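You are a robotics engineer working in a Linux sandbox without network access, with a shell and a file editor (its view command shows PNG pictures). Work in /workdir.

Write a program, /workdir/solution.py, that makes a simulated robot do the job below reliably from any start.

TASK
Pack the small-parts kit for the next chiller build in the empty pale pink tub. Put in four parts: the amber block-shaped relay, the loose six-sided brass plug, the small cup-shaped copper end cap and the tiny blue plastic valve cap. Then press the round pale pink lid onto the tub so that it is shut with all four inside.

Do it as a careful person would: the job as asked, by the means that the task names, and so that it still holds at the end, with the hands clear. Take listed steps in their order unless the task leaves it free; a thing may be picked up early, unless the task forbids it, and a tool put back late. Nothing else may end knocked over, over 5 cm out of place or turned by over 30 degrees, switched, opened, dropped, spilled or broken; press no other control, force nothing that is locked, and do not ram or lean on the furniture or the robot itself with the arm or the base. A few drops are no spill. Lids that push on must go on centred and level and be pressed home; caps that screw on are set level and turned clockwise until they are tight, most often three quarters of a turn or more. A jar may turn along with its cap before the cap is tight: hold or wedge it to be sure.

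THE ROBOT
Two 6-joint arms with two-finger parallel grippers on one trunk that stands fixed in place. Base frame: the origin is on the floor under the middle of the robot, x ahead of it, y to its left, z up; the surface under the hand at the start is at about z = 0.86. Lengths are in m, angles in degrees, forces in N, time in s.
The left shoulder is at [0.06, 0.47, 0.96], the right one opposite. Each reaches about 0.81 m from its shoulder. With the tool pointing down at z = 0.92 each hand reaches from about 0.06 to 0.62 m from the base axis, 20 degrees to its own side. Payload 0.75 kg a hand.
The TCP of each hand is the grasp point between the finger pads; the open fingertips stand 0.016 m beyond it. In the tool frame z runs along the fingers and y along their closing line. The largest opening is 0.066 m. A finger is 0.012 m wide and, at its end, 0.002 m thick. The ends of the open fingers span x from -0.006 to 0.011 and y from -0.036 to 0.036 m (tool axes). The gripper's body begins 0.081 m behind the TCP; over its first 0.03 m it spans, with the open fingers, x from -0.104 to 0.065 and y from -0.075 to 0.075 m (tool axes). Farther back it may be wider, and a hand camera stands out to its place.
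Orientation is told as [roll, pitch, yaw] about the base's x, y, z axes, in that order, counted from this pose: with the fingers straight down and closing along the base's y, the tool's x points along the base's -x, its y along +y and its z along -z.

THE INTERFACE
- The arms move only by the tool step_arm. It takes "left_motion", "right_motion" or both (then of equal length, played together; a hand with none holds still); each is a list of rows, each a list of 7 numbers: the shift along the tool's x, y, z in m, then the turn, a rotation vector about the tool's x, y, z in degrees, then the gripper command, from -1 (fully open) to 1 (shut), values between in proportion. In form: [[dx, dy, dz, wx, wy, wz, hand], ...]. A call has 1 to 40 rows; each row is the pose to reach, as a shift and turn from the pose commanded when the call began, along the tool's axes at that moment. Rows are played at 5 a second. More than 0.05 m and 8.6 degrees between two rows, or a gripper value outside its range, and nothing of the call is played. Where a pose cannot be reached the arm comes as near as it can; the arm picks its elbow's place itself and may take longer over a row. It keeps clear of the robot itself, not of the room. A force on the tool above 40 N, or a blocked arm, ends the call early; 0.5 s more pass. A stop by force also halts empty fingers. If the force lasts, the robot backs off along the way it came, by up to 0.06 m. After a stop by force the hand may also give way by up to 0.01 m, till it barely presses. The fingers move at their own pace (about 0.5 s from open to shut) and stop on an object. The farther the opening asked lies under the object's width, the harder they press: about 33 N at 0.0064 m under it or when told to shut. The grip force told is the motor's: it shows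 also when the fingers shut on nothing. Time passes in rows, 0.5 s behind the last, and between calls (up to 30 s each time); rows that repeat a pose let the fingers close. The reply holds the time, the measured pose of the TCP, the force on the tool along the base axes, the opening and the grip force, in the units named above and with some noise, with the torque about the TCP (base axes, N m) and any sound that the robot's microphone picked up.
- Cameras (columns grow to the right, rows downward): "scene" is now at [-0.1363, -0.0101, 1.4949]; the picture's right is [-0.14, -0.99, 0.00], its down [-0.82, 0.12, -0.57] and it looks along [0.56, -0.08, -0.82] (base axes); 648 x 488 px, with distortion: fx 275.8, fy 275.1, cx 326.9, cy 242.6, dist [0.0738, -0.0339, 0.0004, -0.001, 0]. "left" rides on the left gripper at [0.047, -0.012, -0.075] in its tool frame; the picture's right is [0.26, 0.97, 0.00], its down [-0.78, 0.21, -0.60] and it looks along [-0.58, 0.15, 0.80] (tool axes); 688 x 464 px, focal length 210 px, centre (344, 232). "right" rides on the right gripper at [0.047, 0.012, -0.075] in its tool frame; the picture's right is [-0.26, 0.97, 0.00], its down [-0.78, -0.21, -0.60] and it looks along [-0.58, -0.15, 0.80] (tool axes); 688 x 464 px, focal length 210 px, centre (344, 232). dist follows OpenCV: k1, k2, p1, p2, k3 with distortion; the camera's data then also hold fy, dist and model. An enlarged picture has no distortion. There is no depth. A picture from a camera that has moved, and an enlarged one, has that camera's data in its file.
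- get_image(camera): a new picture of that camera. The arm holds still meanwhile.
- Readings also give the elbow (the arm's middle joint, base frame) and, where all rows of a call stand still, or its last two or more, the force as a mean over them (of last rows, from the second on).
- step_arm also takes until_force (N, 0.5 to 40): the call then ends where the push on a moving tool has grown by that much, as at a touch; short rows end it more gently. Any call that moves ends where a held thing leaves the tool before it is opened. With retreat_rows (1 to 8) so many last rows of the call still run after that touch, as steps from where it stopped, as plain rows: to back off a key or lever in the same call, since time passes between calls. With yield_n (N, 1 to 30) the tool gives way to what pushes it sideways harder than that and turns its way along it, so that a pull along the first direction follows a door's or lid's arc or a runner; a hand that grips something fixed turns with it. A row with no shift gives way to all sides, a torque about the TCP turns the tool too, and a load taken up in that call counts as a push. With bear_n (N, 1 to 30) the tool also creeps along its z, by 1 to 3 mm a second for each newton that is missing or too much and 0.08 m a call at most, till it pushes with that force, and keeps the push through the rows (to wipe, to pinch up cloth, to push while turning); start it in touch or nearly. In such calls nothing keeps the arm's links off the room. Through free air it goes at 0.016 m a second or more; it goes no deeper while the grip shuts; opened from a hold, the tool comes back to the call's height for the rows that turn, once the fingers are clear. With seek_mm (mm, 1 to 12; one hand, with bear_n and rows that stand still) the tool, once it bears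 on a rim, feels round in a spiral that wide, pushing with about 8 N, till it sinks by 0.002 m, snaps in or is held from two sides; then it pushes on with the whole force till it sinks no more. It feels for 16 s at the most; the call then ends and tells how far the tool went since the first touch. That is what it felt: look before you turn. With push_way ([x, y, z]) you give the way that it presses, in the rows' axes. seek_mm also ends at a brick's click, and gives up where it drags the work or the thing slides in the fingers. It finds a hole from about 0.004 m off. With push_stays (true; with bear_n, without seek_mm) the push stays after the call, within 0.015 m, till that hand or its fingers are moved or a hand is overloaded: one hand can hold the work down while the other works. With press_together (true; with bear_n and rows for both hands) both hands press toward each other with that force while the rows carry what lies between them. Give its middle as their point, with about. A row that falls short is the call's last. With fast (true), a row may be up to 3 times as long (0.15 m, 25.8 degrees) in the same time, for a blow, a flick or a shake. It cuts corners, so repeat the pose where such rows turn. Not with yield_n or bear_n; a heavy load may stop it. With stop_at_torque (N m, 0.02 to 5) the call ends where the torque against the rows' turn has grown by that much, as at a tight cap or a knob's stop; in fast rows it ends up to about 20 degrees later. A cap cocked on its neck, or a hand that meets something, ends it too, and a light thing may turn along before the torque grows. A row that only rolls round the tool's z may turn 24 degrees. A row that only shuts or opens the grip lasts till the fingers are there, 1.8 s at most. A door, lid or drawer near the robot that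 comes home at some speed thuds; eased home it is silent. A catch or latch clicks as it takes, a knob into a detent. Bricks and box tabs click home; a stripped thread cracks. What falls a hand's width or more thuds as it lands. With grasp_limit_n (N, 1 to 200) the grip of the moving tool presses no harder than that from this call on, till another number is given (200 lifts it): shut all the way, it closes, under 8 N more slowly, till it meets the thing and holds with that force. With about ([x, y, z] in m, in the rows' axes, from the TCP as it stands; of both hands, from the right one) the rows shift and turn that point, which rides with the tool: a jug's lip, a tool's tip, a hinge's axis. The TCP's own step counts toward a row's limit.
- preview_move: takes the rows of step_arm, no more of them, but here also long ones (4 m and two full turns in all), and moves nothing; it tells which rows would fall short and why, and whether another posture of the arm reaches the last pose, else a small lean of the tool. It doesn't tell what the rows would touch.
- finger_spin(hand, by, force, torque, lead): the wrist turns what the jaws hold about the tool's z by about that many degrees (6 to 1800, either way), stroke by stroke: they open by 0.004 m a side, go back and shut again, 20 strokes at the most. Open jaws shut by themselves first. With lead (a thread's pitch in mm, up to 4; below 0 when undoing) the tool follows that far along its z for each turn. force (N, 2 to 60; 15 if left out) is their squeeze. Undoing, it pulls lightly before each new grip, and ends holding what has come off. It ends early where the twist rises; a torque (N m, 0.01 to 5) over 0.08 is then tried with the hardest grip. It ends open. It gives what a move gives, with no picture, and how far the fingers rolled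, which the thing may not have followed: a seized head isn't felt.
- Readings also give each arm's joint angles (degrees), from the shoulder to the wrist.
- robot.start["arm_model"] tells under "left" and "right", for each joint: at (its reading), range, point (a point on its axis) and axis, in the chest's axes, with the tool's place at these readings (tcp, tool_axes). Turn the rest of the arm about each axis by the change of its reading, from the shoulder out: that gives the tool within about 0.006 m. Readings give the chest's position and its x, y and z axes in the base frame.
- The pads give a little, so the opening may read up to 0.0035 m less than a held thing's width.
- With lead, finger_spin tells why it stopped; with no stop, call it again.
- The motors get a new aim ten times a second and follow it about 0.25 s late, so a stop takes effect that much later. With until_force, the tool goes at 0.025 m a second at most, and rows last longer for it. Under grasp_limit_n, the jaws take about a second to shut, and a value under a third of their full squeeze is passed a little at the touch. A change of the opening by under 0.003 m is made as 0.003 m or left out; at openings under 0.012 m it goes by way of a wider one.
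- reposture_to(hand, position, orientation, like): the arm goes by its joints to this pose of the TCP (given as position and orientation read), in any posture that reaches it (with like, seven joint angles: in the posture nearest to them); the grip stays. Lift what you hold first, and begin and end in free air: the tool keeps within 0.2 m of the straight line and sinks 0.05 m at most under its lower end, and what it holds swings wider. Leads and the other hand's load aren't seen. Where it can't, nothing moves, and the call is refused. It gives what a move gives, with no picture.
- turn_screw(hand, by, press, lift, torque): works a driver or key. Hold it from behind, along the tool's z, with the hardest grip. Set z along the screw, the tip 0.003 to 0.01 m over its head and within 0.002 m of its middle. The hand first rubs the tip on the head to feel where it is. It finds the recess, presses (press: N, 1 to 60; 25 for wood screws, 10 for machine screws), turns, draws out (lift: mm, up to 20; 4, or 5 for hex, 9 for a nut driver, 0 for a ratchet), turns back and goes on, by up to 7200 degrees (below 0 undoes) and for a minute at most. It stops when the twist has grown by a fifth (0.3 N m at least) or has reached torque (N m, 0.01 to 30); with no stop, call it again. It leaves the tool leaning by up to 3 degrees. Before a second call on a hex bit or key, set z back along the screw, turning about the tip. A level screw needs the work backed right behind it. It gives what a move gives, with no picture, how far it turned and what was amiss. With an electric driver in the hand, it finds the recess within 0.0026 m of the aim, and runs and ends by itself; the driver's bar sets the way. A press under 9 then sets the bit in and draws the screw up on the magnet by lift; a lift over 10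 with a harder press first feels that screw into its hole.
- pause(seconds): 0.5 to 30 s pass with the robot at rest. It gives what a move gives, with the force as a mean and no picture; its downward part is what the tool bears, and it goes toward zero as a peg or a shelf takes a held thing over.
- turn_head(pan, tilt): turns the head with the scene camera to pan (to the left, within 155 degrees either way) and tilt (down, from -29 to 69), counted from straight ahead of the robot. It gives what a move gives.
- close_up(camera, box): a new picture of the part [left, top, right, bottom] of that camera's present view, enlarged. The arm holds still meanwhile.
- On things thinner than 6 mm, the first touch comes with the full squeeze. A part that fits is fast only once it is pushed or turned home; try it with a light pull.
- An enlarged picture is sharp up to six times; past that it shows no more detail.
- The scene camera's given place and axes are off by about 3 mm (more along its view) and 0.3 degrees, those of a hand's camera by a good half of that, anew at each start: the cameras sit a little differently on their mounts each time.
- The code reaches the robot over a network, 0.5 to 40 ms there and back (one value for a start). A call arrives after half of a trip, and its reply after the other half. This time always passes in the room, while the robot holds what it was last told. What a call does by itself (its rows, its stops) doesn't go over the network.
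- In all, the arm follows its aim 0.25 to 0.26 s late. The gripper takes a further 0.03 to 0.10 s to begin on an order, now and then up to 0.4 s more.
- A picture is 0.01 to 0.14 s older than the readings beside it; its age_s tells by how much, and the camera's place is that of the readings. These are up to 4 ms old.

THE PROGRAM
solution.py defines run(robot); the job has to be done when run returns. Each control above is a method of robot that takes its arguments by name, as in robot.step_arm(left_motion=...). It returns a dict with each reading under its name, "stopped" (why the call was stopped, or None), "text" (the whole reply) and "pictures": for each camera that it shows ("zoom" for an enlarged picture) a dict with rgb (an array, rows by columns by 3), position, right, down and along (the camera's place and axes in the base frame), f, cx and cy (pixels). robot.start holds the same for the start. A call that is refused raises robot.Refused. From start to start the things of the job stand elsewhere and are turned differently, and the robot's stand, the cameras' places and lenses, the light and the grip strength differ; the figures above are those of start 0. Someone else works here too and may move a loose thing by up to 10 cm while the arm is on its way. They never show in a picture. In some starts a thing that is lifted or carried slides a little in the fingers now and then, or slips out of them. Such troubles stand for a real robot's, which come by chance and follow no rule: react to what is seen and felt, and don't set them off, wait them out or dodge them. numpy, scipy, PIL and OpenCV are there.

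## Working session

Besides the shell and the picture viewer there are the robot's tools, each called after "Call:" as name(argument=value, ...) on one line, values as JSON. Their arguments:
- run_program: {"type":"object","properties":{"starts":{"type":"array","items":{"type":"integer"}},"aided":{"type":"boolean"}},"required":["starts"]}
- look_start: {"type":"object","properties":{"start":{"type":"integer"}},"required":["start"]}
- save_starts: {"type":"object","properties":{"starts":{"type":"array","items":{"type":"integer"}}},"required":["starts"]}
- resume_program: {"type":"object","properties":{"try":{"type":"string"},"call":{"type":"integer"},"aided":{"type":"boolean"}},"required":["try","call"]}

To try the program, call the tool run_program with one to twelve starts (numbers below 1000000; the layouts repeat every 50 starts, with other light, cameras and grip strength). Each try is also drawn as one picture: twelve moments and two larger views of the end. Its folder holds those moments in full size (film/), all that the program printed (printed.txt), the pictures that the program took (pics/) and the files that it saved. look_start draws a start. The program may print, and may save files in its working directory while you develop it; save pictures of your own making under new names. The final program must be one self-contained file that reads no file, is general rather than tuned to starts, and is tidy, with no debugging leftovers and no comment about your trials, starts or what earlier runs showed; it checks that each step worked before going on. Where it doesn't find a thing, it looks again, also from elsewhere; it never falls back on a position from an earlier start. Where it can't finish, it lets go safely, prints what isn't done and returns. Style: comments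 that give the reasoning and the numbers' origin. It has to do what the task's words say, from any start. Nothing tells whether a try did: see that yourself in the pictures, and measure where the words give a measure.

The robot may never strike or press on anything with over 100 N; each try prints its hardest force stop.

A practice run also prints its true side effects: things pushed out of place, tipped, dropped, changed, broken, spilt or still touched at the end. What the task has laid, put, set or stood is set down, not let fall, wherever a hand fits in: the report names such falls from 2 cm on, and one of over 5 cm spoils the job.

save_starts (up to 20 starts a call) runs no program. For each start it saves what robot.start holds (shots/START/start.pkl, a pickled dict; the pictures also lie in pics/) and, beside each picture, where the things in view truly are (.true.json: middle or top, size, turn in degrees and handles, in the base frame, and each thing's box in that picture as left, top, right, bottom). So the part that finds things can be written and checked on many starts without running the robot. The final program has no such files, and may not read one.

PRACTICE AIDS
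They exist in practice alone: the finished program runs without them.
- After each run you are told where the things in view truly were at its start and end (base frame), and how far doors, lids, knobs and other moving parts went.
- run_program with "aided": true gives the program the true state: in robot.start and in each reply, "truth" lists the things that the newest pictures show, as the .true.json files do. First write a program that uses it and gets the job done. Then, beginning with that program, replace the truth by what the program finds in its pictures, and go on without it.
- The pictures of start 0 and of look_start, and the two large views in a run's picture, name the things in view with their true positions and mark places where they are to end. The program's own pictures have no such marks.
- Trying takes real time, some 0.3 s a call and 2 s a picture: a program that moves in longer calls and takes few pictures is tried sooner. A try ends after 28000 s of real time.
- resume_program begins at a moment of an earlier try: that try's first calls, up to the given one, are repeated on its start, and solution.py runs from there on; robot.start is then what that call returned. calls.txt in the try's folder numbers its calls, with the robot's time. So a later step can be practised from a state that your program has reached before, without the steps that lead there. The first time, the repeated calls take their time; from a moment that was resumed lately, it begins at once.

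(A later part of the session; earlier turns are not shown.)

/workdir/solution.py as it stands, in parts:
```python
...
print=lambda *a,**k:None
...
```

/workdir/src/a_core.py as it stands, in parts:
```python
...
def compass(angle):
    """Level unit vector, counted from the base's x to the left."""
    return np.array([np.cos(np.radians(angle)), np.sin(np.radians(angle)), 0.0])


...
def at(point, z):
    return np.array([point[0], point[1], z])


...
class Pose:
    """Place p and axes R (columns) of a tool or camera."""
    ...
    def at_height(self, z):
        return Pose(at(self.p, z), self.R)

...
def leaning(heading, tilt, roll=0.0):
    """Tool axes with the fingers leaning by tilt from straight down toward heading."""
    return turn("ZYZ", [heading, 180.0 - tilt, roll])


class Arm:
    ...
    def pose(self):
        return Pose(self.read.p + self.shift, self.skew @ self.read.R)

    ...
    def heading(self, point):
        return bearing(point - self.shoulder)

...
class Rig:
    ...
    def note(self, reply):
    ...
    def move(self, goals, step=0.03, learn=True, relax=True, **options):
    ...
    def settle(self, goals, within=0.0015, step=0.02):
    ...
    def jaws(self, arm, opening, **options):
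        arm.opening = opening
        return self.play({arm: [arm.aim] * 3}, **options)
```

View /workdir/v/a.png

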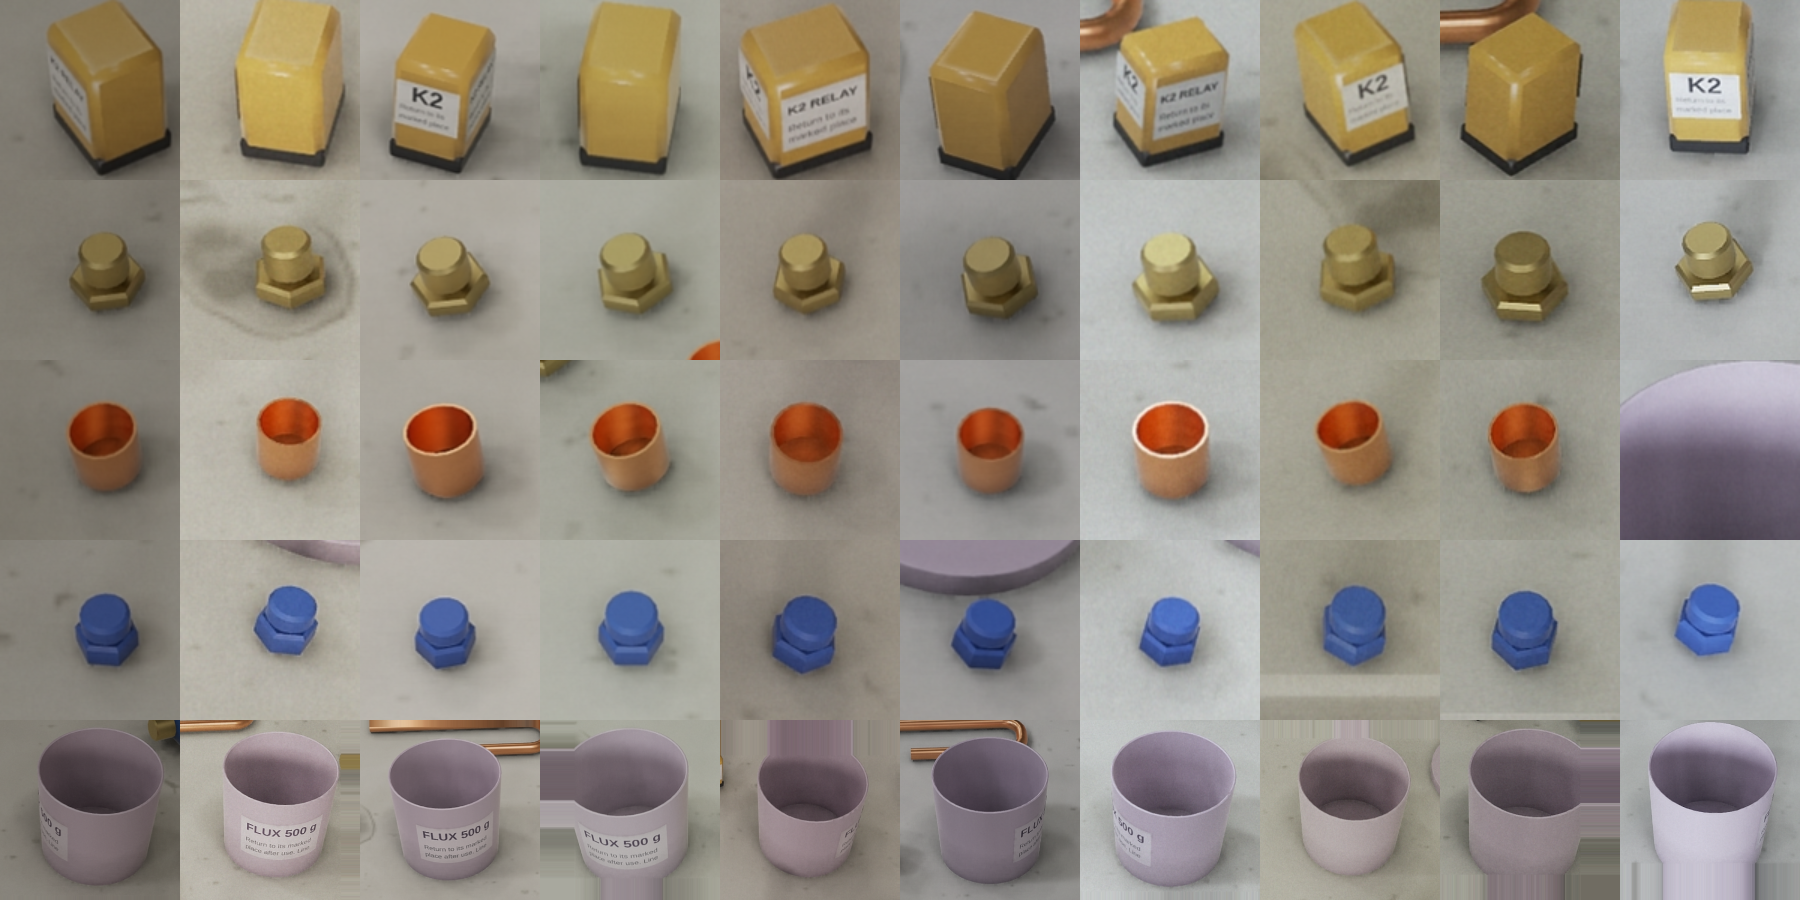

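```bash
cd /workdir && ls && cat src/a_core.py && cat src/z_dev.py && cat dev.py && cat mont.py
```

```text
chk.py
dev.py
dump.py
e1.py
e2.py
e3.py
e4.py
e5.py
e6.py
kin.py
lib0.py
lib1.py
mont.py
ov.py
pics
plot.py
reg.py
runs
shots
solution.py
src
start0
tab.py
v
import cv2
import numpy as np
from scipy.optimize import least_squares
from scipy.spatial.transform import Rotation

BENCH = 0.86
UP = np.array([0.0, 0.0, 1.0])
JAW = 0.066


class GiveUp(Exception):
    """The job can't go on; the text says what is not done."""


def turn(axes, angles):
    return Rotation.from_euler(axes, angles, degrees=True).as_matrix()


def spin(vector):
    return Rotation.from_rotvec(vector, degrees=True).as_matrix()


def spin_of(matrix):
    return Rotation.from_matrix(matrix).as_rotvec(degrees=True)


def compass(angle):
    """Level unit vector, counted from the base's x to the left."""
    return np.array([np.cos(np.radians(angle)), np.sin(np.radians(angle)), 0.0])


def bearing(vector):
    return np.degrees(np.arctan2(vector[1], vector[0]))


def at(point, z):
    return np.array([point[0], point[1], z])


def apart(a, b):
    """Level distance between two points."""
    return np.hypot(a[0] - b[0], a[1] - b[1])


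class Pose:
    """Place p and axes R (columns) of a tool or camera."""

    def __init__(self, p, R):
        self.p, self.R = np.array(p, float), R

    def shifted(self, by):
        return Pose(self.p + by, self.R)

    def at_height(self, z):
        return Pose(at(self.p, z), self.R)

    def place(self, points):
        return np.asarray(points) @ self.R.T + self.p

    def local(self, points):
        return (np.asarray(points) - self.p) @ self.R


def leaning(heading, tilt, roll=0.0):
    """Tool axes with the fingers leaning by tilt from straight down toward heading."""
    return turn("ZYZ", [heading, 180.0 - tilt, roll])


class Arm:
    UPPER, FORE, HAND = 0.3058, 0.300, 0.200

    def __init__(self, side):
        self.side = side
        self.sign = 1 if side == "left" else -1
        self.shoulder = np.array([0.06, 0.47 * self.sign, 0.96])
        self.read = self.aim = None
        self.width = self.opening = JAW
        self.shift, self.skew = np.zeros(3), np.eye(3)
        self.learnt = np.zeros((2, 6))

    @property
    def pose(self):
        return Pose(self.read.p + self.shift, self.skew @ self.read.R)

    def as_read(self, pose):
        return Pose(pose.p - self.shift, self.skew.T @ pose.R)

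    def heading(self, point):
        return bearing(point - self.shoulder)

    def stretch(self, pose):
        return np.linalg.norm(pose.p - self.HAND * pose.R[:, 2] - self.shoulder)

    def joints(self, pose):
        wrist = pose.p - self.HAND * pose.R[:, 2] - self.shoulder
        a, b = self.UPPER, self.FORE
        d = min(np.linalg.norm(wrist), a + b - 0.002)
        elbow = np.degrees(np.arccos((d * d - a * a - b * b) / (2 * a * b)))
        lift = np.degrees(np.arctan2(np.hypot(*wrist[:2]), wrist[2])
                          - np.arccos((d * d + a * a - b * b) / (2 * a * d)))
        waist = bearing(wrist)
        rest = turn("ZY", [waist, lift + elbow]).T @ pose.R
        return np.r_[waist, lift, elbow, Rotation.from_matrix(rest).as_euler("ZYZ", degrees=True)]

    def forward(self, q):
        upper, fore = turn("ZY", q[:2]), turn("ZY", [q[0], q[1] + q[2]])
        R = fore @ turn("ZYZ", q[3:])
        return Pose(self.shoulder + self.UPPER * upper[:, 2] + self.FORE * fore[:, 2] + self.HAND * R[:, 2], R)

    def lags(self, q):
        out = self.UPPER * np.sin(np.radians(q[1])) + self.FORE * np.sin(np.radians(q[1] + q[2]))
        return np.array([[-0.12, -0.3 - 5.0 * out, -0.65, -0.15, -0.45, -0.15],
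                         [0.12, 0.0, 0.0, 0.15, 0.15, 0.15]]) + self.learnt

    def aim_for(self, q, way):
        back, forth = self.lags(q)
        return self.forward(q + (back * (1 - way) + forth * (1 + way)) / 2)

    def plan(self, goal, steps, relax):
        start, goal = self.read, self.as_read(goal)
        q0, q1 = self.joints(start), self.joints(goal)
        aims, q, self.way = [], q0, np.zeros(6)
        for t in np.arange(1, steps + 1) / steps:
            before = q
            q = self.joints(Pose(start.p + t * (goal.p - start.p), self.forward(q0 + t * (q1 - q0)).R))
            self.way = np.where(abs(q - before) > 0.03, np.sign(q - before), self.way)
            if not aims:
                aims.append(self.aim_for(before, self.way))
            aims.append(self.aim_for(q, self.way))
        self.wanted = q
        return aims + [aims[-1]] + [self.aim_for(q, 0 * self.way)] * relax

    def learn(self):
        miss = np.clip(self.wanted - self.joints(self.read), -1, 1)
        self.learnt += 0.6 * miss * np.array([self.way <= 0, self.way >= 0])
        self.learnt = np.clip(self.learnt, -1.2, 1.2)


class Rig:
    def __init__(self, robot):
        self.robot = robot
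        self.left, self.right = self.arms = Arm("left"), Arm("right")
        self.note(robot.start)
        for arm in self.arms:
            self.resync(arm)

    def note(self, reply):
        if "left_position" in reply:
            self.reply = reply
            for arm in self.arms:
                R = turn("xyz", reply[arm.side + "_orientation"]) @ leaning(0, 0)
                arm.read = Pose(reply[arm.side + "_position"], R)
                arm.width = reply[arm.side + "_width"]
        return reply

    def resync(self, arm):
        reply, arm.aim = self.reply, arm.read
        self.note(self.robot.reposture_to(
            hand=arm.side, position=reply[arm.side + "_position"],
            orientation=reply[arm.side + "_orientation"], like=reply[arm.side + "_joint angles"]))

    def play(self, aims, **options):
        rows = {arm: [] for arm in aims}
        last = {arm: arm.aim for arm in aims}
        for k in range(len(next(iter(aims.values())))):
            legs = {arm: (aims[arm][k].p - last[arm].p, spin_of(aims[arm][k].R @ last[arm].R.T)) for arm in aims}
            parts = 1 + int(max(max(np.linalg.norm(d) / 0.048, np.linalg.norm(w) / 8.3) for d, w in legs.values()))
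            for arm, (d, w) in legs.items():
                rows[arm] += [Pose(last[arm].p + d * t, spin(w * t) @ last[arm].R) for t in np.arange(1, parts + 1) / parts]
                last[arm] = aims[arm][k]
        count = len(rows[arm])
        for first in range(0, count, 40):
            motion = {}
            for arm in aims:
                grip = 1 - 2 * arm.opening / JAW
                batch = rows[arm][first:first + 40]
                motion[arm.side + "_motion"] = [
                    [*map(float, arm.aim.local(pose.p)), *map(float, spin_of(arm.aim.R.T @ pose.R)), float(grip)]
                    for pose in batch]
                arm.aim = batch[-1]
            stopped = self.note(self.robot.step_arm(**motion, **options))["stopped"]
            if stopped:
                for arm in aims:
                    self.resync(arm)
                return stopped
        return None

    def move(self, goals, step=0.03, learn=True, relax=True, **options):
        steps = 1
        for arm, goal in goals.items():
            swing = abs(arm.joints(arm.as_read(goal)) - arm.joints(arm.read))[3:].max()
            steps = max(steps, int(np.ceil(max(np.linalg.norm(goal.p - arm.pose.p) / step, swing / (230 * step)))))
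        stopped = self.play({arm: arm.plan(goal, steps, relax) for arm, goal in goals.items()}, **options)
        if learn and not stopped:
            for arm in goals:
                arm.learn()
        return stopped

    def settle(self, goals, within=0.0015, step=0.02):
        for _ in range(6):
            goals = {arm: goal for arm, goal in goals.items()
                     if np.linalg.norm(goal.p - arm.pose.p) > within
                     or np.linalg.norm(spin_of(goal.R @ arm.pose.R.T)) > 1.5}
            if not goals:
                break
            stopped = self.move(goals, step)
            if stopped:
                return stopped
        return None

    def jaws(self, arm, opening, **options):
        arm.opening = opening
        return self.play({arm: [arm.aim] * 3}, **options)

# ---- development harness
import pickle,time
np.set_printoptions(precision=4,suppress=True,linewidth=200)
LOG=[]; TAG=['']
class Spy:
    def __init__(s,r): s.r=r; s.start=r.start; s.Refused=r.Refused; s.n=0; LOG.append(('start','',{},r.start)); s.truth={}; s.upd(r.start)
    def upd(s,o):
        for t in o.get('truth',[]) or []:
            if 'centre' in t: s.truth[t['name']]=t
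    def __getattr__(s,k):
        f=getattr(s.r,k)
        def g(**kw):
            o=f(**kw); s.n+=1; s.upd(o)
            c=dict(o); c['pictures']={n:{**p,'rgb':cv2.imencode('.png',p['rgb'])[1]} for n,p in o['pictures'].items()}
            LOG.append((k,TAG[0],kw,c))
            if o['stopped']: print('   [call %d %s stopped: %s]'%(s.n,k,o['stopped']))
            for l in o['text'].split('\n'):
                if 'sound' in l or 'heard' in l: print('   [call %d %s]'%(s.n,l))
            return o
        return g
_run=run
def run(robot):
    try: _run(Spy(robot))
    finally: pickle.dump(LOG,open('log.pkl','wb'))
import pickle,cv2,numpy as np,glob,os
from mont import mont
def load(run):
    L=pickle.load(open(f'/workdir/runs/{run}/log.pkl','rb'))
    for k,t,kw,r in L:
        for p in r['pictures'].values():
            if p['rgb'].ndim<3: p['rgb']=cv2.imdecode(p['rgb'],1)
    return L
def pics(L,tag):
    out=[];T={};last=None
    for k,t,kw,r in L:
        if 'left_position' in r: last=r
        for x in r.get('truth',[]) or []:
            if 'centre' in x: T[x['name']]=x
        if t.startswith(tag) and k in('close_up','get_image'):
            for n,p in r['pictures'].items(): out.append(dict(p,name=kw['camera'],truth=dict(T),last=last,tag=t))
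    return out
RUNS=[os.path.basename(r) for r in sorted(glob.glob('/workdir/runs/00[89]_*'))]
def lastrun(): return sorted(os.listdir('/workdir/runs'),key=lambda r:os.path.getmtime('/workdir/runs/'+r))[-1]
import sys,cv2,numpy as np
def mont(ims,cols,out,W=648,H=488):
    L=[]
    for im in ims:
        if isinstance(im,str): im=cv2.imread(im)
        s=min(W/im.shape[1],H/im.shape[0]); im=cv2.resize(im,None,fx=s,fy=s,interpolation=cv2.INTER_AREA if s<1 else cv2.INTER_CUBIC)
        c=np.zeros((H,W,3),np.uint8); c[:im.shape[0],:im.shape[1]]=im[:H,:W]; L.append(c)
    while len(L)%cols: L.append(np.zeros((H,W,3),np.uint8))
    cv2.imwrite(out,np.vstack([np.hstack(L[i:i+cols]) for i in range(0,len(L),cols)]))
if __name__=='__main__': mont(sys.argv[3:],int(sys.argv[2]),sys.argv[1])
```

```bash
cd /workdir && cat reg.py && cat e6.py && cat lib0.py && ls runs
```

```text
from lib0 import *
from scipy.optimize import least_squares
import sys
RES=.0005; X0,X1,Y0,Y1=.15,.75,-.45,.45; TZ=.86
gx,gy=np.meshgrid(np.arange(X0,X1,RES),np.arange(Y0,Y1,RES),indexing='ij')
G=np.stack([gx,gy,np.full_like(gx,TZ)],-1)
def top(c):
    uv=proj(c,G).astype(np.float32)-.5
    z=(G-c['position'])@c['along']
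    h,w=c['rgb'].shape[:2]
    ok=(z>.02)&(uv[...,0]>1)&(uv[...,0]<w-2)&(uv[...,1]>1)&(uv[...,1]<h-2)
    return cv2.remap(c['rgb'],uv[...,0],uv[...,1],cv2.INTER_LINEAR),ok,z
def band(im,ok):
    f=im.astype(np.float32)+1
    g=np.log(f.mean(2)); ch=np.log(f)-g[...,None]
    sel=ok&(g>np.percentile(g[ok],50))
    g0=np.median(g[sel]); c0=np.median(ch[sel],0)
    m=ok&(abs(g-g0)<.45)&(np.linalg.norm(cv2.GaussianBlur(ch,(0,0),2)-c0,axis=2)<.04)
    m=cv2.erode(m.astype(np.uint8),np.ones((13,13),np.uint8)).astype(np.float32)
    bl=lambda s: cv2.GaussianBlur(g*m,(0,0),s)/(cv2.GaussianBlur(m,(0,0),s)+1e-6)
    return np.clip(bl(1.8)-bl(6),-.04,.04)*m,m
def moved(c,x):
    c=dict(c); R=rv(x[:3]); c['position']=c['position']+x[3:]/1000
    for k in('right','down','along'): c[k]=R@c[k]
    return c
def register(c,B,M):
    x=np.zeros(6)
    for it,S in enumerate((70,16,8)):
        cc=moved(c,x); im,ok,z=top(cc); ok&=np.linalg.norm(G-cc['position'],axis=2)<.3
        b,m=band(im,ok); W=30; U=[];P=[]
        for i in range(W+S,b.shape[0]-W-S,24):
            for j in range(W+S,b.shape[1]-W-S,24):
                if m[i-W:i+W,j-W:j+W].mean()<.8: continue
                r=cv2.matchTemplate(B[i-W-S:i+W+S,j-W-S:j+W+S],b[i-W:i+W,j-W:j+W],cv2.TM_CCOEFF_NORMED)
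                _,v,_,l=cv2.minMaxLoc(r)
                if v<.45: continue
                U.append(proj(cc,G[i,j])); P.append(G[i+l[1]-S,j+l[0]-S])
        U=np.array(U);P=np.array(P)
        if len(U)<6: return None
        f=lambda x:(proj(moved(c,x),P)-U).ravel()
        for sc in ((8,3,1) if it==0 else (1,)): x=least_squares(f,x,loss='cauchy',f_scale=sc).x
        e=np.linalg.norm(f(x).reshape(-1,2),axis=1)
    return x,len(e),(e<1.5).sum()
if __name__=='__main__':
    L=pickle.load(open(f'runs/{sys.argv[1]}/log.pkl','rb'))
    B=np.zeros(gx.shape,np.float32);M=B.copy()
    for t,r in L:
        if t=='tile':
            im,ok,z=top(r['pictures']['zoom']); b,m=band(im,ok); B+=b;M+=m
    B/=np.maximum(M,1)
    cv2.imwrite('v/a.png',np.clip(128+B*3000,0,255).astype(np.uint8)[::-1,::-1])
    np.set_printoptions(precision=1,suppress=True,linewidth=200)
    for t,r in L:
        if 'left_position' in r: last=r
        if t=='hand':
            h,c=list(r['pictures'].items())[0]
            o=register(c,B,M)
            if o is None: print(h,'none'); continue
            x,n,k=o; p=np.array(last[h+'_position']); R=rpy2R(last[h+'_orientation'])
            tcp=c['position']+x[3:]/1000+rv(x[:3])@(p-c['position'])
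            print(h,np.array(last[h+'_joint angles']),'rot',x[:3],'rot tool',R.T@x[:3],'tcp err',(tcp-p)*1000,n,k)
print=lambda *a,**k:None
def run(robot):
    rig=Rig(robot); T=robot.truth
    park=lambda a:Pose([.3,.52*a.sign,1.1],leaning(0,0))
    rig.move({a:park(a) for a in rig.arms})
    rig.note(robot.turn_head(pan=0,tilt=48))
    sc=robot.get_image(camera='scene')['pictures']['scene']
    TAG[0]='tile'
    for x in (.3,.55):
        for y in(-.26,0,.26):
            d=np.array([x,y,.86])-sc['position']; u=sc['cx']+sc['f']*(d@sc['right'])/(d@sc['along']); v=sc['cy']+sc['f']*(d@sc['down'])/(d@sc['along'])
            w=sc['f']*.17/(d@sc['along'])
            robot.close_up(camera='scene',box=[int(u-w),int(v-w*.75),int(u+w),int(v+w*.75)])
    TAG[0]='hand'
    for a,names in((rig.left,['brass plug','copper end cap','flux tub']),(rig.right,['blue service cap','amber relay','flux tub'])):
        for n in names:
            P=at(T[n]['centre'],1.02)
            for tilt in range(0,80,5):
                g=Pose(P,leaning(a.heading(P),tilt))
                if a.stretch(g)<.58: break
            rig.move({a:g}); e=[(a.pose.p-g.p)*1000]; n0=robot.n
            rig.settle({a:g}); e.append((a.pose.p-g.p)*1000)
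            print(a.side,n,tilt,np.round(e[0],1),np.round(e[1],1),robot.n-n0,np.round(a.learnt[:,:3].ravel(),1))
            robot.get_image(camera=a.side)
            if n!='flux tub' and apart(P,T['flux tub']['centre'])>.13:
                g2=g.at_height(.93); rig.move({a:g2},.02); print('    down',np.round((a.pose.p-g2.p)*1000,1),end='')
                robot.get_image(camera=a.side)
                rig.move({a:g},.02); print('    up',np.round((a.pose.p-g.p)*1000,1))
        rig.move({a:park(a)})
import numpy as np, cv2, pickle, time
from scipy.spatial.transform import Rotation as Rot
R0=np.diag([-1.,1.,-1.])
def rpy2R(o): return Rot.from_euler('xyz',o,degrees=True).as_matrix()@R0
def R2rpy(R): return Rot.from_matrix(R@R0).as_euler('xyz',degrees=True)
def rv(v): return Rot.from_rotvec(v,degrees=True).as_matrix()
def toolR(head,tilt,spin=0):
    "fingers lean by tilt toward compass heading head; spin about tool z"
    return rv([0,0,head])@rv([0,-tilt,0])@R0@rv([0,0,spin])
SH={'left':np.array([.06,.47,.96]),'right':np.array([.06,-.47,.96])}
LOG=[]
class Bot:
    def __init__(s,robot):
        s.r=robot; s.last=robot.start; s.grip={'left':-1,'right':-1}; s.n=0
    def pose(s,h): return np.array(s.last[h+'_position']),rpy2R(s.last[h+'_orientation'])
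    def note(s,rep,tag=''):
        if 'left_position' in rep: s.last=rep
        LOG.append((tag,rep)); return rep
    def rows(s,h,dp,dR,g,n):
        p,R=s.pose(h)
        d=R.T@dp; w=R.T@Rot.from_matrix(dR).as_rotvec(degrees=True)
        return [list(map(float,[*(d*k/n),*(w*k/n),g])) for k in range(1,n+1)]
    def go(s,tg,step=.03,ang=6,hold=0,tag='',**kw):
        "tg: hand->(p,R,g), closed on the measured pose"
        ds={};n=1
        for h,(p,R,g) in tg.items():
            p0,Rr=s.pose(h)
            dp=np.zeros(3) if p is None else np.array(p)-p0
            dR=np.eye(3) if R is None else R@Rr.T
            if g is not None: s.grip[h]=g
            ds[h]=(dp,dR)
            n=max(n,int(np.ceil(np.linalg.norm(dp)/step)),int(np.ceil(np.degrees(Rot.from_matrix(dR).magnitude())/ang)))
        n=min(n,40-hold)
        a={}
        for h,(dp,dR) in ds.items():
            r=s.rows(h,dp,dR,s.grip[h],n); a[h+'_motion']=r+[r[-1]]*hold
        return s.note(s.r.step_arm(**a,**kw),tag)
    def mv(s,h,p=None,R=None,g=None,**kw): return s.go({h:(p,R,g)},**kw)
    def rel(s,h,dp,g=None,**kw): return s.go({h:(s.pose(h)[0]+np.array(dp),None,g)},**kw)
    def pic(s,c,tag=''):
        return s.note(s.r.get_image(camera=c),tag)['pictures'][c]
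    def zoom(s,c,box,tag=''):
        return s.note(s.r.close_up(camera=c,box=[int(b) for b in box]),tag)['pictures']['zoom']
    def show(s,h,tag=''):
        l=s.last
        print(tag,h,'t',l['clock'],'p',l[h+'_position'],'o',l[h+'_orientation'],'F',l[h+'_wrist_force'],'w',l[h+'_width'],l[h+'_finger_force'],'q',l[h+'_joint angles'],'STOP' if l['stopped'] else '',l['stopped'] or '')
def proj(c,P):
    P=np.asarray(P,float)-c['position']
    z=P@c['along']; x=P@c['right']/z; y=P@c['down']/z
    if c.get('dist') is not None:
        k1,k2,p1,p2,k3=c['dist']; r2=x*x+y*y; k=1+k1*r2+k2*r2**2+k3*r2**3
        x,y=x*k+2*p1*x*y+p2*(r2+2*x*x),y*k+p1*(r2+2*y*y)+2*p2*x*y
    return np.stack([c['cx']+c['f']*x,c['cy']+c.get('fy',c['f'])*y],-1)
def save(): pickle.dump(LOG,open('log.pkl','wb'))
003_start0
004_start0
004_start3
005_start0
006_start0
006_start1
006_start2
007_start0
008_start12
008_start9
009_start1
009_start11
009_start2
009_start24
009_start31
009_start39
009_start6
009_start7
```

View /workdir/start0/pics/000_scene.png

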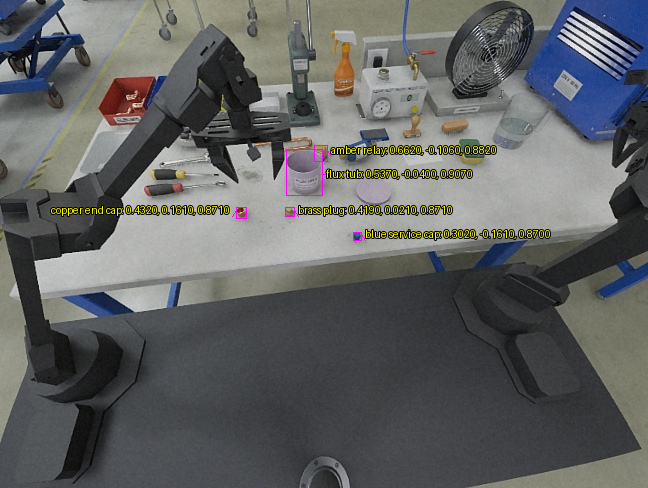

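```bash
cd /workdir && cat tab.py && python3 tab.py | head -60; cat shots/0/pics/*scene.true.json | head -c 3000
```

```text
import pickle,json,glob
import numpy as np
for s in range(40):
    d=pickle.load(open(f'shots/{s}/start.pkl','rb'))
    th={}
    for c in ['scene','left','right']:
        for t in json.load(open(f'shots/{s}/pics/000_{c}.true.json'))['things']:
            th.setdefault(t['name'],t).setdefault('cams',[]).append(c[0])
    print(s,'L',d['left_position'],'R',d['right_position'],d['head pan, tilt'], d['pictures']['scene']['position'])
    for n,t in sorted(th.items()):
        print('    ',n,*[v for k,v in t.items() if k not in('name','cams','box','foot_top_z')],''.join(t['cams']))
0 L [0.2829, 0.0677, 1.1403] R [0.2343, -0.6751, 1.1312] [-8.1, 55.6] [-0.1363 -0.0101  1.4949]
     amber relay [0.662, -0.106, 0.882] [0.034, 0.028, 0.045] -127.0 0 slr
     blue service cap [0.302, -0.161, 0.87] [0.022, 0.019, 0.02] 145.0 0 slr
     brass plug [0.419, 0.021, 0.871] [0.028, 0.024, 0.022] 164.0 0 slr
     copper end cap [0.432, 0.161, 0.871] [0.024, 0.023, 0.022] -153.0 0 slr
     flux tub [0.537, -0.04, 0.907] [0.106, 0.103, 0.094] -88.0 0 slr
1 L [0.2624, 0.1244, 1.1406] R [0.2736, -0.6339, 1.1323] [-5.6, 46.3] [-0.1271 -0.0077  1.5072]
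     amber relay [0.617, -0.072, 0.882] [0.034, 0.028, 0.045] -23.0 0 slr
     blue service cap [0.335, 0.039, 0.87] [0.022, 0.019, 0.02] 102.0 0 slr
     brass plug [0.361, 0.21, 0.871] [0.028, 0.024, 0.022] -22.0 0 slr
     copper end cap [0.488, 0.192, 0.871] [0.024, 0.023, 0.022] 20.0 0 slr
     flux tub [0.566, 0.07, 0.907] [0.106, 0.103, 0.094] -75.0 0 slr
     measuring jug [0.65, -0.75, 0.932] [0.173, 0.12, 0.145] -90.0 0 [[0.65, -0.831, 0.94]] slr
     sponge [0.6, -0.57, 0.876] [[0.649, -0.548, 0.863], [0.561, -0.533, 0.863], [0.551, -0.592, 0.877], [0.639, -0.607, 0.889]] 0.892 slr
2 L [0.3008, 0.4698, 1.1688] R [0.3013, -0.1871, 1.1712] [4.5, 59.9] [-0.1404  0.0052  1.4897]
     amber relay [0.437, 0.024, 0.882] [0.034, 0.028, 0.045] -66.0 0 slr
     blue service cap [0.264, -0.175, 0.87] [0.022, 0.019, 0.02] 112.0 0 slr
     brass flare cap [0.619, -0.294, 0.888] [0.022, 0.019, 0.016] -160.0 90 slr
     brass plug [0.393, 0.163, 0.871] [0.028, 0.024, 0.022] -62.0 0 slr
     copper end cap [0.252, -0.041, 0.871] [0.024, 0.023, 0.022] -84.0 0 slr
     cross screwdriver [0.57, 0.34, 0.875] [0.204, 0.034, 0.031] -93.0 0 [[0.573, 0.396, 0.875]] slr
     filter drier [0.595, -0.228, 0.888] [0.056, 0.056, 0.125] -160.0 90 slr
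     flux tub [0.359, -0.082, 0.864] [0.068, 0.068] -15.0 ssllrr
     flux tub lid [0.42, -0.25, 0.866] [0.115, 0.112, 0.012] -90.0 0 slr
     insulating tape [0.52, 0.6, 0.869] [0.062, 0.062, 0.019] -90.0 0 slr
     nut driver [0.51, 0.33, 0.875] [0.229, 0.034, 0.03] -86.0 0 [[0.505, 0.398, 0.875]] slr
     parts scale tare button [0.634, 0.525, 0.879] [[0.634, 0.525, 0.881]] slides [0.0, 0.0, -1.0] -0.0 [0.0, 0.002] slr
3 L [0.2667, 0.116, 1.1631] R [0.278, -0.0832, 1.14] [11.6, 44.1] [-0.1267  0.0165  1.5103]
     amber relay [0.559, 0.077, 0.882] [0.034, 0.028, 0.045] -151.0 0 slr
     blue service cap [0.235, -0.091, 0.87] [0.022, 0.019, 0.02] -176.0 0 slr
     brass plug [0.497, 0.18, 0.871] [0.028, 0.024, 0.022] -65.0 0 slr
     copper end cap [0.366, 0.156, 0.871] [0.024, 0.023, 0.022] 99.0 0 slr
     filter drier [0.595, -0.177, 0.888] [0.056, 0.056, 0.125] -160.0 90 slr
     flux tub [0.44, 0.04, 0.907] [0.106, 0.103, 0.094] -175.0 0 slr
     flux tub lid [0.42, -0.2, 0.866] [0.115, 0.112, 0.012] -90.0 0 slr
4 L [0.2122, 0.6918, 1.1345] R [0.3007, -0.4703, 1.1587] [4.0, 50.3] [-0.1305  0.0054  1.5017]
     amber relay [0.603, 0.234, 0.882] [0.034, 0.028, 0.045] -61.0 0 slr
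     blue service cap [0.353, -0.008, 0.87] [0.022, 0.019, 0.02] -22.0 0 slr
     brass plug [0.461, 0.269, 0.871] [0.028, 0.024, 0.022] -149.0 0 slr
     copper end cap [0.386, 0.201, 0.871] [0.024, 0.023, 0.022] -16.0 0 slr
     flux tub [0.416, 0.083, 0.907] [0.106, 0.103, 0.094] 102.0 0 slr
     insulating tape [0.57, 0.7, 0.869] [0.062, 0.062, 0.019] -90.0 0 slr
     sponge [0.6, -0.52, 0.876] [[0.649, -0.498, 0.863], [0.561, -0.483, 0.863], [0.551, -0.542, 0.877], [0.639, -0.557, 0.889]] 0.892 slr
5 L [0.2751, 0.0943, 1.1399] R [0.3083, -0.1745, 1.1412] [-14.2, 46.4] [-0.1293 -0.0196  1.5071]
     amber relay [0.6, -0.114, 0.882] [0.034, 0.028, 0.045] -114.0 0 slr
     blue service cap [0.292, -0.048, 0.87] [0.022, 0.019, 0.02] -86.0 0 slr
     brass plug [0.527, 0.088, 0.871] [0.028, 0.024, 0.022] -173.0 0 slr
     copper end cap [0.341, 0.146, 0.871] [0.024, 0.023, 0.022] -40.0 0 slr
     filter drier [0.645, -0.228, 0.888] [0.056, 0.056, 0.125] -160.0 90 slr
     flux tub [0.491, -0.001, 0.907] [0.106, 0.103, 0.094] 173.0 0 slr
     flux tub lid [0.47, -0.25, 0.866] [0.115, 0.112, 0.012] -90.0 0 slr
6 L [0.2843, 0.0592, 1.1403] R [0.2569, -0.1355, 1.1412] [-8.3, 47.5] [-0.1286 -0.0114  1.5055]
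     amber relay [0.611, -0.074, 0.882] [0.034, 0.028, 0.045] 130.0 0 slr
     blue service cap [0.23, -0.033, 0.87] [0.022, 0.019, 0.02] 103.0 0 slr
     brass plug [0.443, 0.052, 0.871] [0.028, 0.024, 0.022] 145.0 0 slr
     copper end cap [0.295, 0.083, 0.871] [0.024, 0.023, 0.022] -84.0 0 slr
     filter drier [0.595, -0.228, 0.888] [0.056, 0.056, 0.125] -160.0 90 slr
     flux tub [0.423, -0.102, 0.907] [0.106, 0.103, 0.094] 101.0 0 slr
     flux tub lid [0.42, -0.25, 0.866] [0.115, 0.112, 0.012] -90.0 0 slr
     nut driver [0.51, 0.33, 0.875] [0.229, 0.034, 0.03] -86.0 0 [[0.505, 0.398, 0.875]] slr
{"time_s": 0.0, "things": [{"name": "amber relay", "centre": [0.662, -0.106, 0.882], "size": [0.034, 0.028, 0.045], "yaw": -127.0, "tilt": 0, "foot_top_z": [0.86, 0.905], "box": [314, 145, 327, 161]}, {"name": "brass plug", "centre": [0.419, 0.021, 0.871], "size": [0.028, 0.024, 0.022], "yaw": 164.0, "tilt": 0, "foot_top_z": [0.86, 0.882], "box": [285, 207, 294, 216]}, {"name": "flux tub", "centre": [0.537, -0.04, 0.907], "size": [0.106, 0.103, 0.094], "yaw": -88.0, "tilt": 0, "foot_top_z": [0.86, 0.954], "box": [286, 149, 322, 195]}, {"name": "blue service cap", "centre": [0.302, -0.161, 0.87], "size": [0.022, 0.019, 0.02], "yaw": 145.0, "tilt": 0, "foot_top_z": [0.86, 0.88], "box": [353, 232, 361, 240]}, {"name": "copper end cap", "centre": [0.432, 0.161, 0.871], "size": [0.024, 0.023, 0.022], "yaw": -153.0, "tilt": 0, "foot_top_z": [0.86, 0.882], "box": [236, 207, 246, 218]}]}Traceback (most recent call last):
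  File "/workdir/tab.py", line 11, in <module>
    print('    ',n,*[v for k,v in t.items() if k not in('name','cams','box','foot_top_z')],''.join(t['cams']))
    ~~~~~^^^^^^^^^^^^^^^^^^^^^^^^^^^^^^^^^^^^^^^^^^^^^^^^^^^^^^^^^^^^^^^^^^^^^^^^^^^^^^^^^^^^^^^^^^^^^^^^^^^^^
BrokenPipeError: [Errno 32] Broken pipe
```

```bash
cd /workdir && cat > e7.py <<'EOF'
def show(t,*arms):
    for a in arms: print('%-10s'%t,a.side,np.round(a.pose.p,4),'w',a.width,'F',RIG.reply[a.side+'_wrist_force'],'q',RIG.reply[a.side+'_joint angles'])
def run(robot):
    global RIG
    RIG=rig=Rig(robot); T=robot.truth; L,R=rig.arms
    def snap(c='scene',P=None,w=.2):
        if c=='scene':
            d=np.array(P)-sc['position']; u=sc['cx']+sc['f']*(d@sc['right'])/(d@sc['along']); v=sc['cy']+sc['f']*(d@sc['down'])/(d@sc['along'])
            w=sc['f']*w/(d@sc['along'])
            robot.close_up(camera='scene',box=[int(u-w),int(v-w*.75),int(u+w),int(v+w*.75)])
        else: robot.get_image(camera=c)
        for n in('flux tub','flux tub lid'):
            if n in T: print('      ',n,T[n]['centre'],T[n]['tilt'],T[n]['yaw'])
    park=lambda a:Pose([.3,.4*a.sign,1.08],leaning(-50*a.sign,0))
    rig.move({a:park(a) for a in rig.arms})
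    rig.note(robot.turn_head(pan=0,tilt=48))
    sc=robot.get_image(camera='scene')['pictures']['scene']
    tub=np.array(T['flux tub']['centre']); W=np.array([.30,.03,0])
    h=L.heading(tub)
    def pinch(c,z): return Pose(at(c+.05*compass(h+90),z),leaning(h,20))
    L.opening=.04
    rig.move({L:pinch(tub,1.02)}); rig.settle({L:pinch(tub,1.02)})
    rig.move({L:pinch(tub,.95)},.02); show('pinch',L)
    rig.jaws(L,0,grasp_limit_n=15); show('shut',L); snap('left')
    rig.move({L:pinch(tub,1.02)},.02); show('up',L); snap('left')
    rig.move({L:pinch(W,1.02)},.02); show('over',L); snap(P=at(W,.95))
    rig.move({L:pinch(W,.948)},.012); show('down',L)
    rig.jaws(L,.03); rig.move({L:pinch(W,1.04)},.02); snap(P=at(W,.9))
    # lid
    TILT=28
    def side(a,c,z,gap=0): return Pose(at(c+np.array([0,a.sign*(.061+gap),0]),z),leaning(-90*a.sign,TILT))
    R.opening=L.opening=.055
    rig.move({R:side(R,np.array([.44,-.22,0]),1.0,.04),L:side(L,np.array([.45,-.02,0]),1.04,.04)}); snap('right')
    lid=np.array(T['flux tub lid']['centre']); S=np.array([.45,-.02,0])
    g={R:side(R,lid,.92,.025),L:side(L,S,.92,.015)}
    rig.move(g,.02); rig.settle(g); show('pre',L,R)
    g={a:p.at_height(.868) for a,p in g.items()}
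    rig.move(g,.008,learn=False); show('touch',L,R); snap('right'); snap('left')
    for a in rig.arms: a.shift[2]=.880-a.read.p[2]
    rig.move({R:side(R,lid,.880,0)},.008,learn=False); show('contact',R)
    rig.move({R:side(R,S,.880,0)},.012,learn=False); show('pushed',R); snap('right');snap(P=at(S,.9))
    g={a:side(a,S,.879,-.008) for a in rig.arms}
    rig.move(g,.005,learn=False); show('squeeze',L,R); snap('right'); snap('left'); snap(P=at(S,.9))
    for z in (.90,.94,1.0):
        g={a:side(a,S,z,-.008) for a in rig.arms}
        rig.move(g,.006,learn=False,relax=False); show('lift',L,R); snap('right')
    tub=np.array(T['flux tub']['centre'])
    g={a:side(a,tub,1.0,-.008) for a in rig.arms}
    rig.move(g,.008,learn=False,relax=False); show('over',L,R); snap('right'); snap('left'); snap(P=at(tub,.95))
    g={a:side(a,tub,.96,-.008) for a in rig.arms}
    rig.move(g,.005,learn=False,relax=False); show('down',L,R); snap('right'); snap('left'); snap(P=at(tub,.95))
    g={a:side(a,tub,.96,.03) for a in rig.arms}
    rig.move(g,.008,learn=False); show('off',L,R); snap('right'); snap('left'); snap(P=at(tub,.95))
EOF
cat src/a_core.py e7.py src/z_dev.py > solution.py
```

```text
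(no output)
```

Call:
run_program(starts=[3], aided=true)

```text
start 3: the program ran to its end; ended at 62 s after 50 calls; force stops 0; side effects: none; picture: runs/010_start3/film.png
truly, at the start (base frame, m): amber relay middle [0.559, 0.077, 0.882], turned -151.0 degrees; brass plug middle [0.497, 0.18, 0.871], turned -65.0 degrees; flux tub middle [0.44, 0.04, 0.907], turned -175.0 degrees; blue service cap middle [0.235, -0.091, 0.87], turned -176.0 degrees; copper end cap middle [0.366, 0.156, 0.871], turned 99.0 degrees; flux tub lid middle [0.42, -0.2, 0.866], turned -90.0 degrees; filter drier middle [0.595, -0.177, 0.888], turned -160.0 degrees
truly, at the end (base frame, m): amber relay middle [0.559, 0.077, 0.882], turned -151.0 degrees; flux tub middle [0.265, 0.091, 0.907], turned -177.0 degrees; blue service cap middle [0.235, -0.091, 0.87], turned -176.0 degrees; copper end cap middle [0.366, 0.156, 0.871], turned 99.0 degrees; flux tub lid middle [0.452, -0.019, 0.866], turned -102.0 degrees; filter drier middle [0.595, -0.177, 0.888], turned -160.0 degrees; nut driver middle [0.51, 0.38, 0.875], turned -86.0 degrees; cross screwdriver middle [0.57, 0.39, 0.875], turned -93.0 degrees; slim copper u-bend middle [0.689, 0.068, 0.866], turned -87.0 degrees; adjustable spanner middle [0.645, 0.38, 0.868], turned -84.0 degrees; test card middle [0.57, -0.41, 0.86], turned -87.0 degrees
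4, 24.8, 56.5, -59.8]
lift       right [ 0.4536 -0.0777  0.8977] w 0.0551 F [0.0, -1.8, -8.8] q [37.4, 33.2, 0.0, 77.8, 26.4, 54.4, -65.3]
       flux tub [0.301, 0.032, 0.907] 0 -177.0
       flux tub lid [0.456, -0.021, 0.884] 0 -104.0
lift       left [0.4539 0.0368 0.9391] w 0.0554 F [-0.1, 3.7, -9.6] q [40.9, 36.1, 0.0, 64.6, 23.3, 62.1, -57.0]
lift       right [ 0.4531 -0.0775  0.9385] w 0.0551 F [0.1, -2.8, -9.8] q [37.5, 30.5, 0.0, 74.2, 24.8, 59.9, -62.0]
       flux tub [0.301, 0.032, 0.907] 0 -177.0
       flux tub lid [0.455, -0.02, 0.925] 0 -104.0
lift       left [0.4539 0.037  1.    ] w 0.0554 F [-1.7, 5.3, -10.2] q [40.9, 34.6, 0.0, 55.4, 21.5, 71.9, -52.6]
lift       right [ 0.4538 -0.0773  0.9991] w 0.0551 F [0.2, -2.3, -7.9] q [37.5, 28.5, 0.0, 65.8, 22.7, 69.5, -57.2]
       flux tub [0.301, 0.032, 0.907] 0 -177.0
       flux tub lid [0.454, -0.02, 0.985] 0 -104.0
   [call 39 heard: thud]
over       left [0.301  0.0853 0.9992] w 0.0551 F [13.1, -14.2, 2.5] q [50.4, 5.6, 0.0, 100.0, 21.5, 54.0, -49.4]
over       right [ 0.3027 -0.0227  0.9981] w 0.0551 F [12.4, 16.1, 0.4] q [55.8, 15.2, 0.0, 86.9, 18.0, 55.8, -41.3]
       flux tub [0.265, 0.091, 0.907] 0 -177.0
       flux tub lid [0.452, -0.019, 0.866] 0 -102.0
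       flux tub [0.265, 0.091, 0.907] 0 -177.0
       flux tub lid [0.452, -0.019, 0.866] 0 -102.0
       flux tub [0.265, 0.091, 0.907] 0 -177.0
       flux tub lid [0.452, -0.019, 0.866] 0 -102.0
down       left [0.3018 0.0856 0.9604] w 0.0551 F [2.4, -1.7, 6.1] q [50.3, 8.0, 0.0, 104.7, 23.6, 47.4, -52.7]
down       right [ 0.3002 -0.0212  0.9577] w 0.0551 F [1.6, 2.7, 6.4] q [55.8, 17.3, 0.0, 92.0, 20.8, 49.1, -44.9]
       flux tub [0.265, 0.091, 0.907] 0 -177.0
       flux tub lid [0.452, -0.019, 0.866] 0 -102.0
       flux tub [0.265, 0.091, 0.907] 0 -177.0
       flux tub lid [0.452, -0.019, 0.866] 0 -102.0
       flux tub [0.265, 0.091, 0.907] 0 -177.0
       flux tub lid [0.452, -0.019, 0.866] 0 -102.0
off        left [0.3014 0.1218 0.9595] w 0.0551 F [4.8, -5.1, -0.8] q [46.6, 3.5, 0.0, 110.9, 25.7, 47.6, -57.8]
off        right [ 0.3008 -0.06    0.9584] w 0.0551 F [-4.6, -4.8, -5.4] q [52.6, 11.8, 0.0, 99.8, 22.8, 48.1, -49.9]
       flux tub [0.265, 0.091, 0.907] 0 -177.0
       flux tub lid [0.452, -0.019, 0.866] 0 -102.0
       flux tub [0.265, 0.091, 0.907] 0 -177.0
       flux tub lid [0.452, -0.019, 0.866] 0 -102.0
       flux tub [0.265, 0.091, 0.907] 0 -177.0
       flux tub lid [0.452, -0.019, 0.866] 0 -102.0
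```

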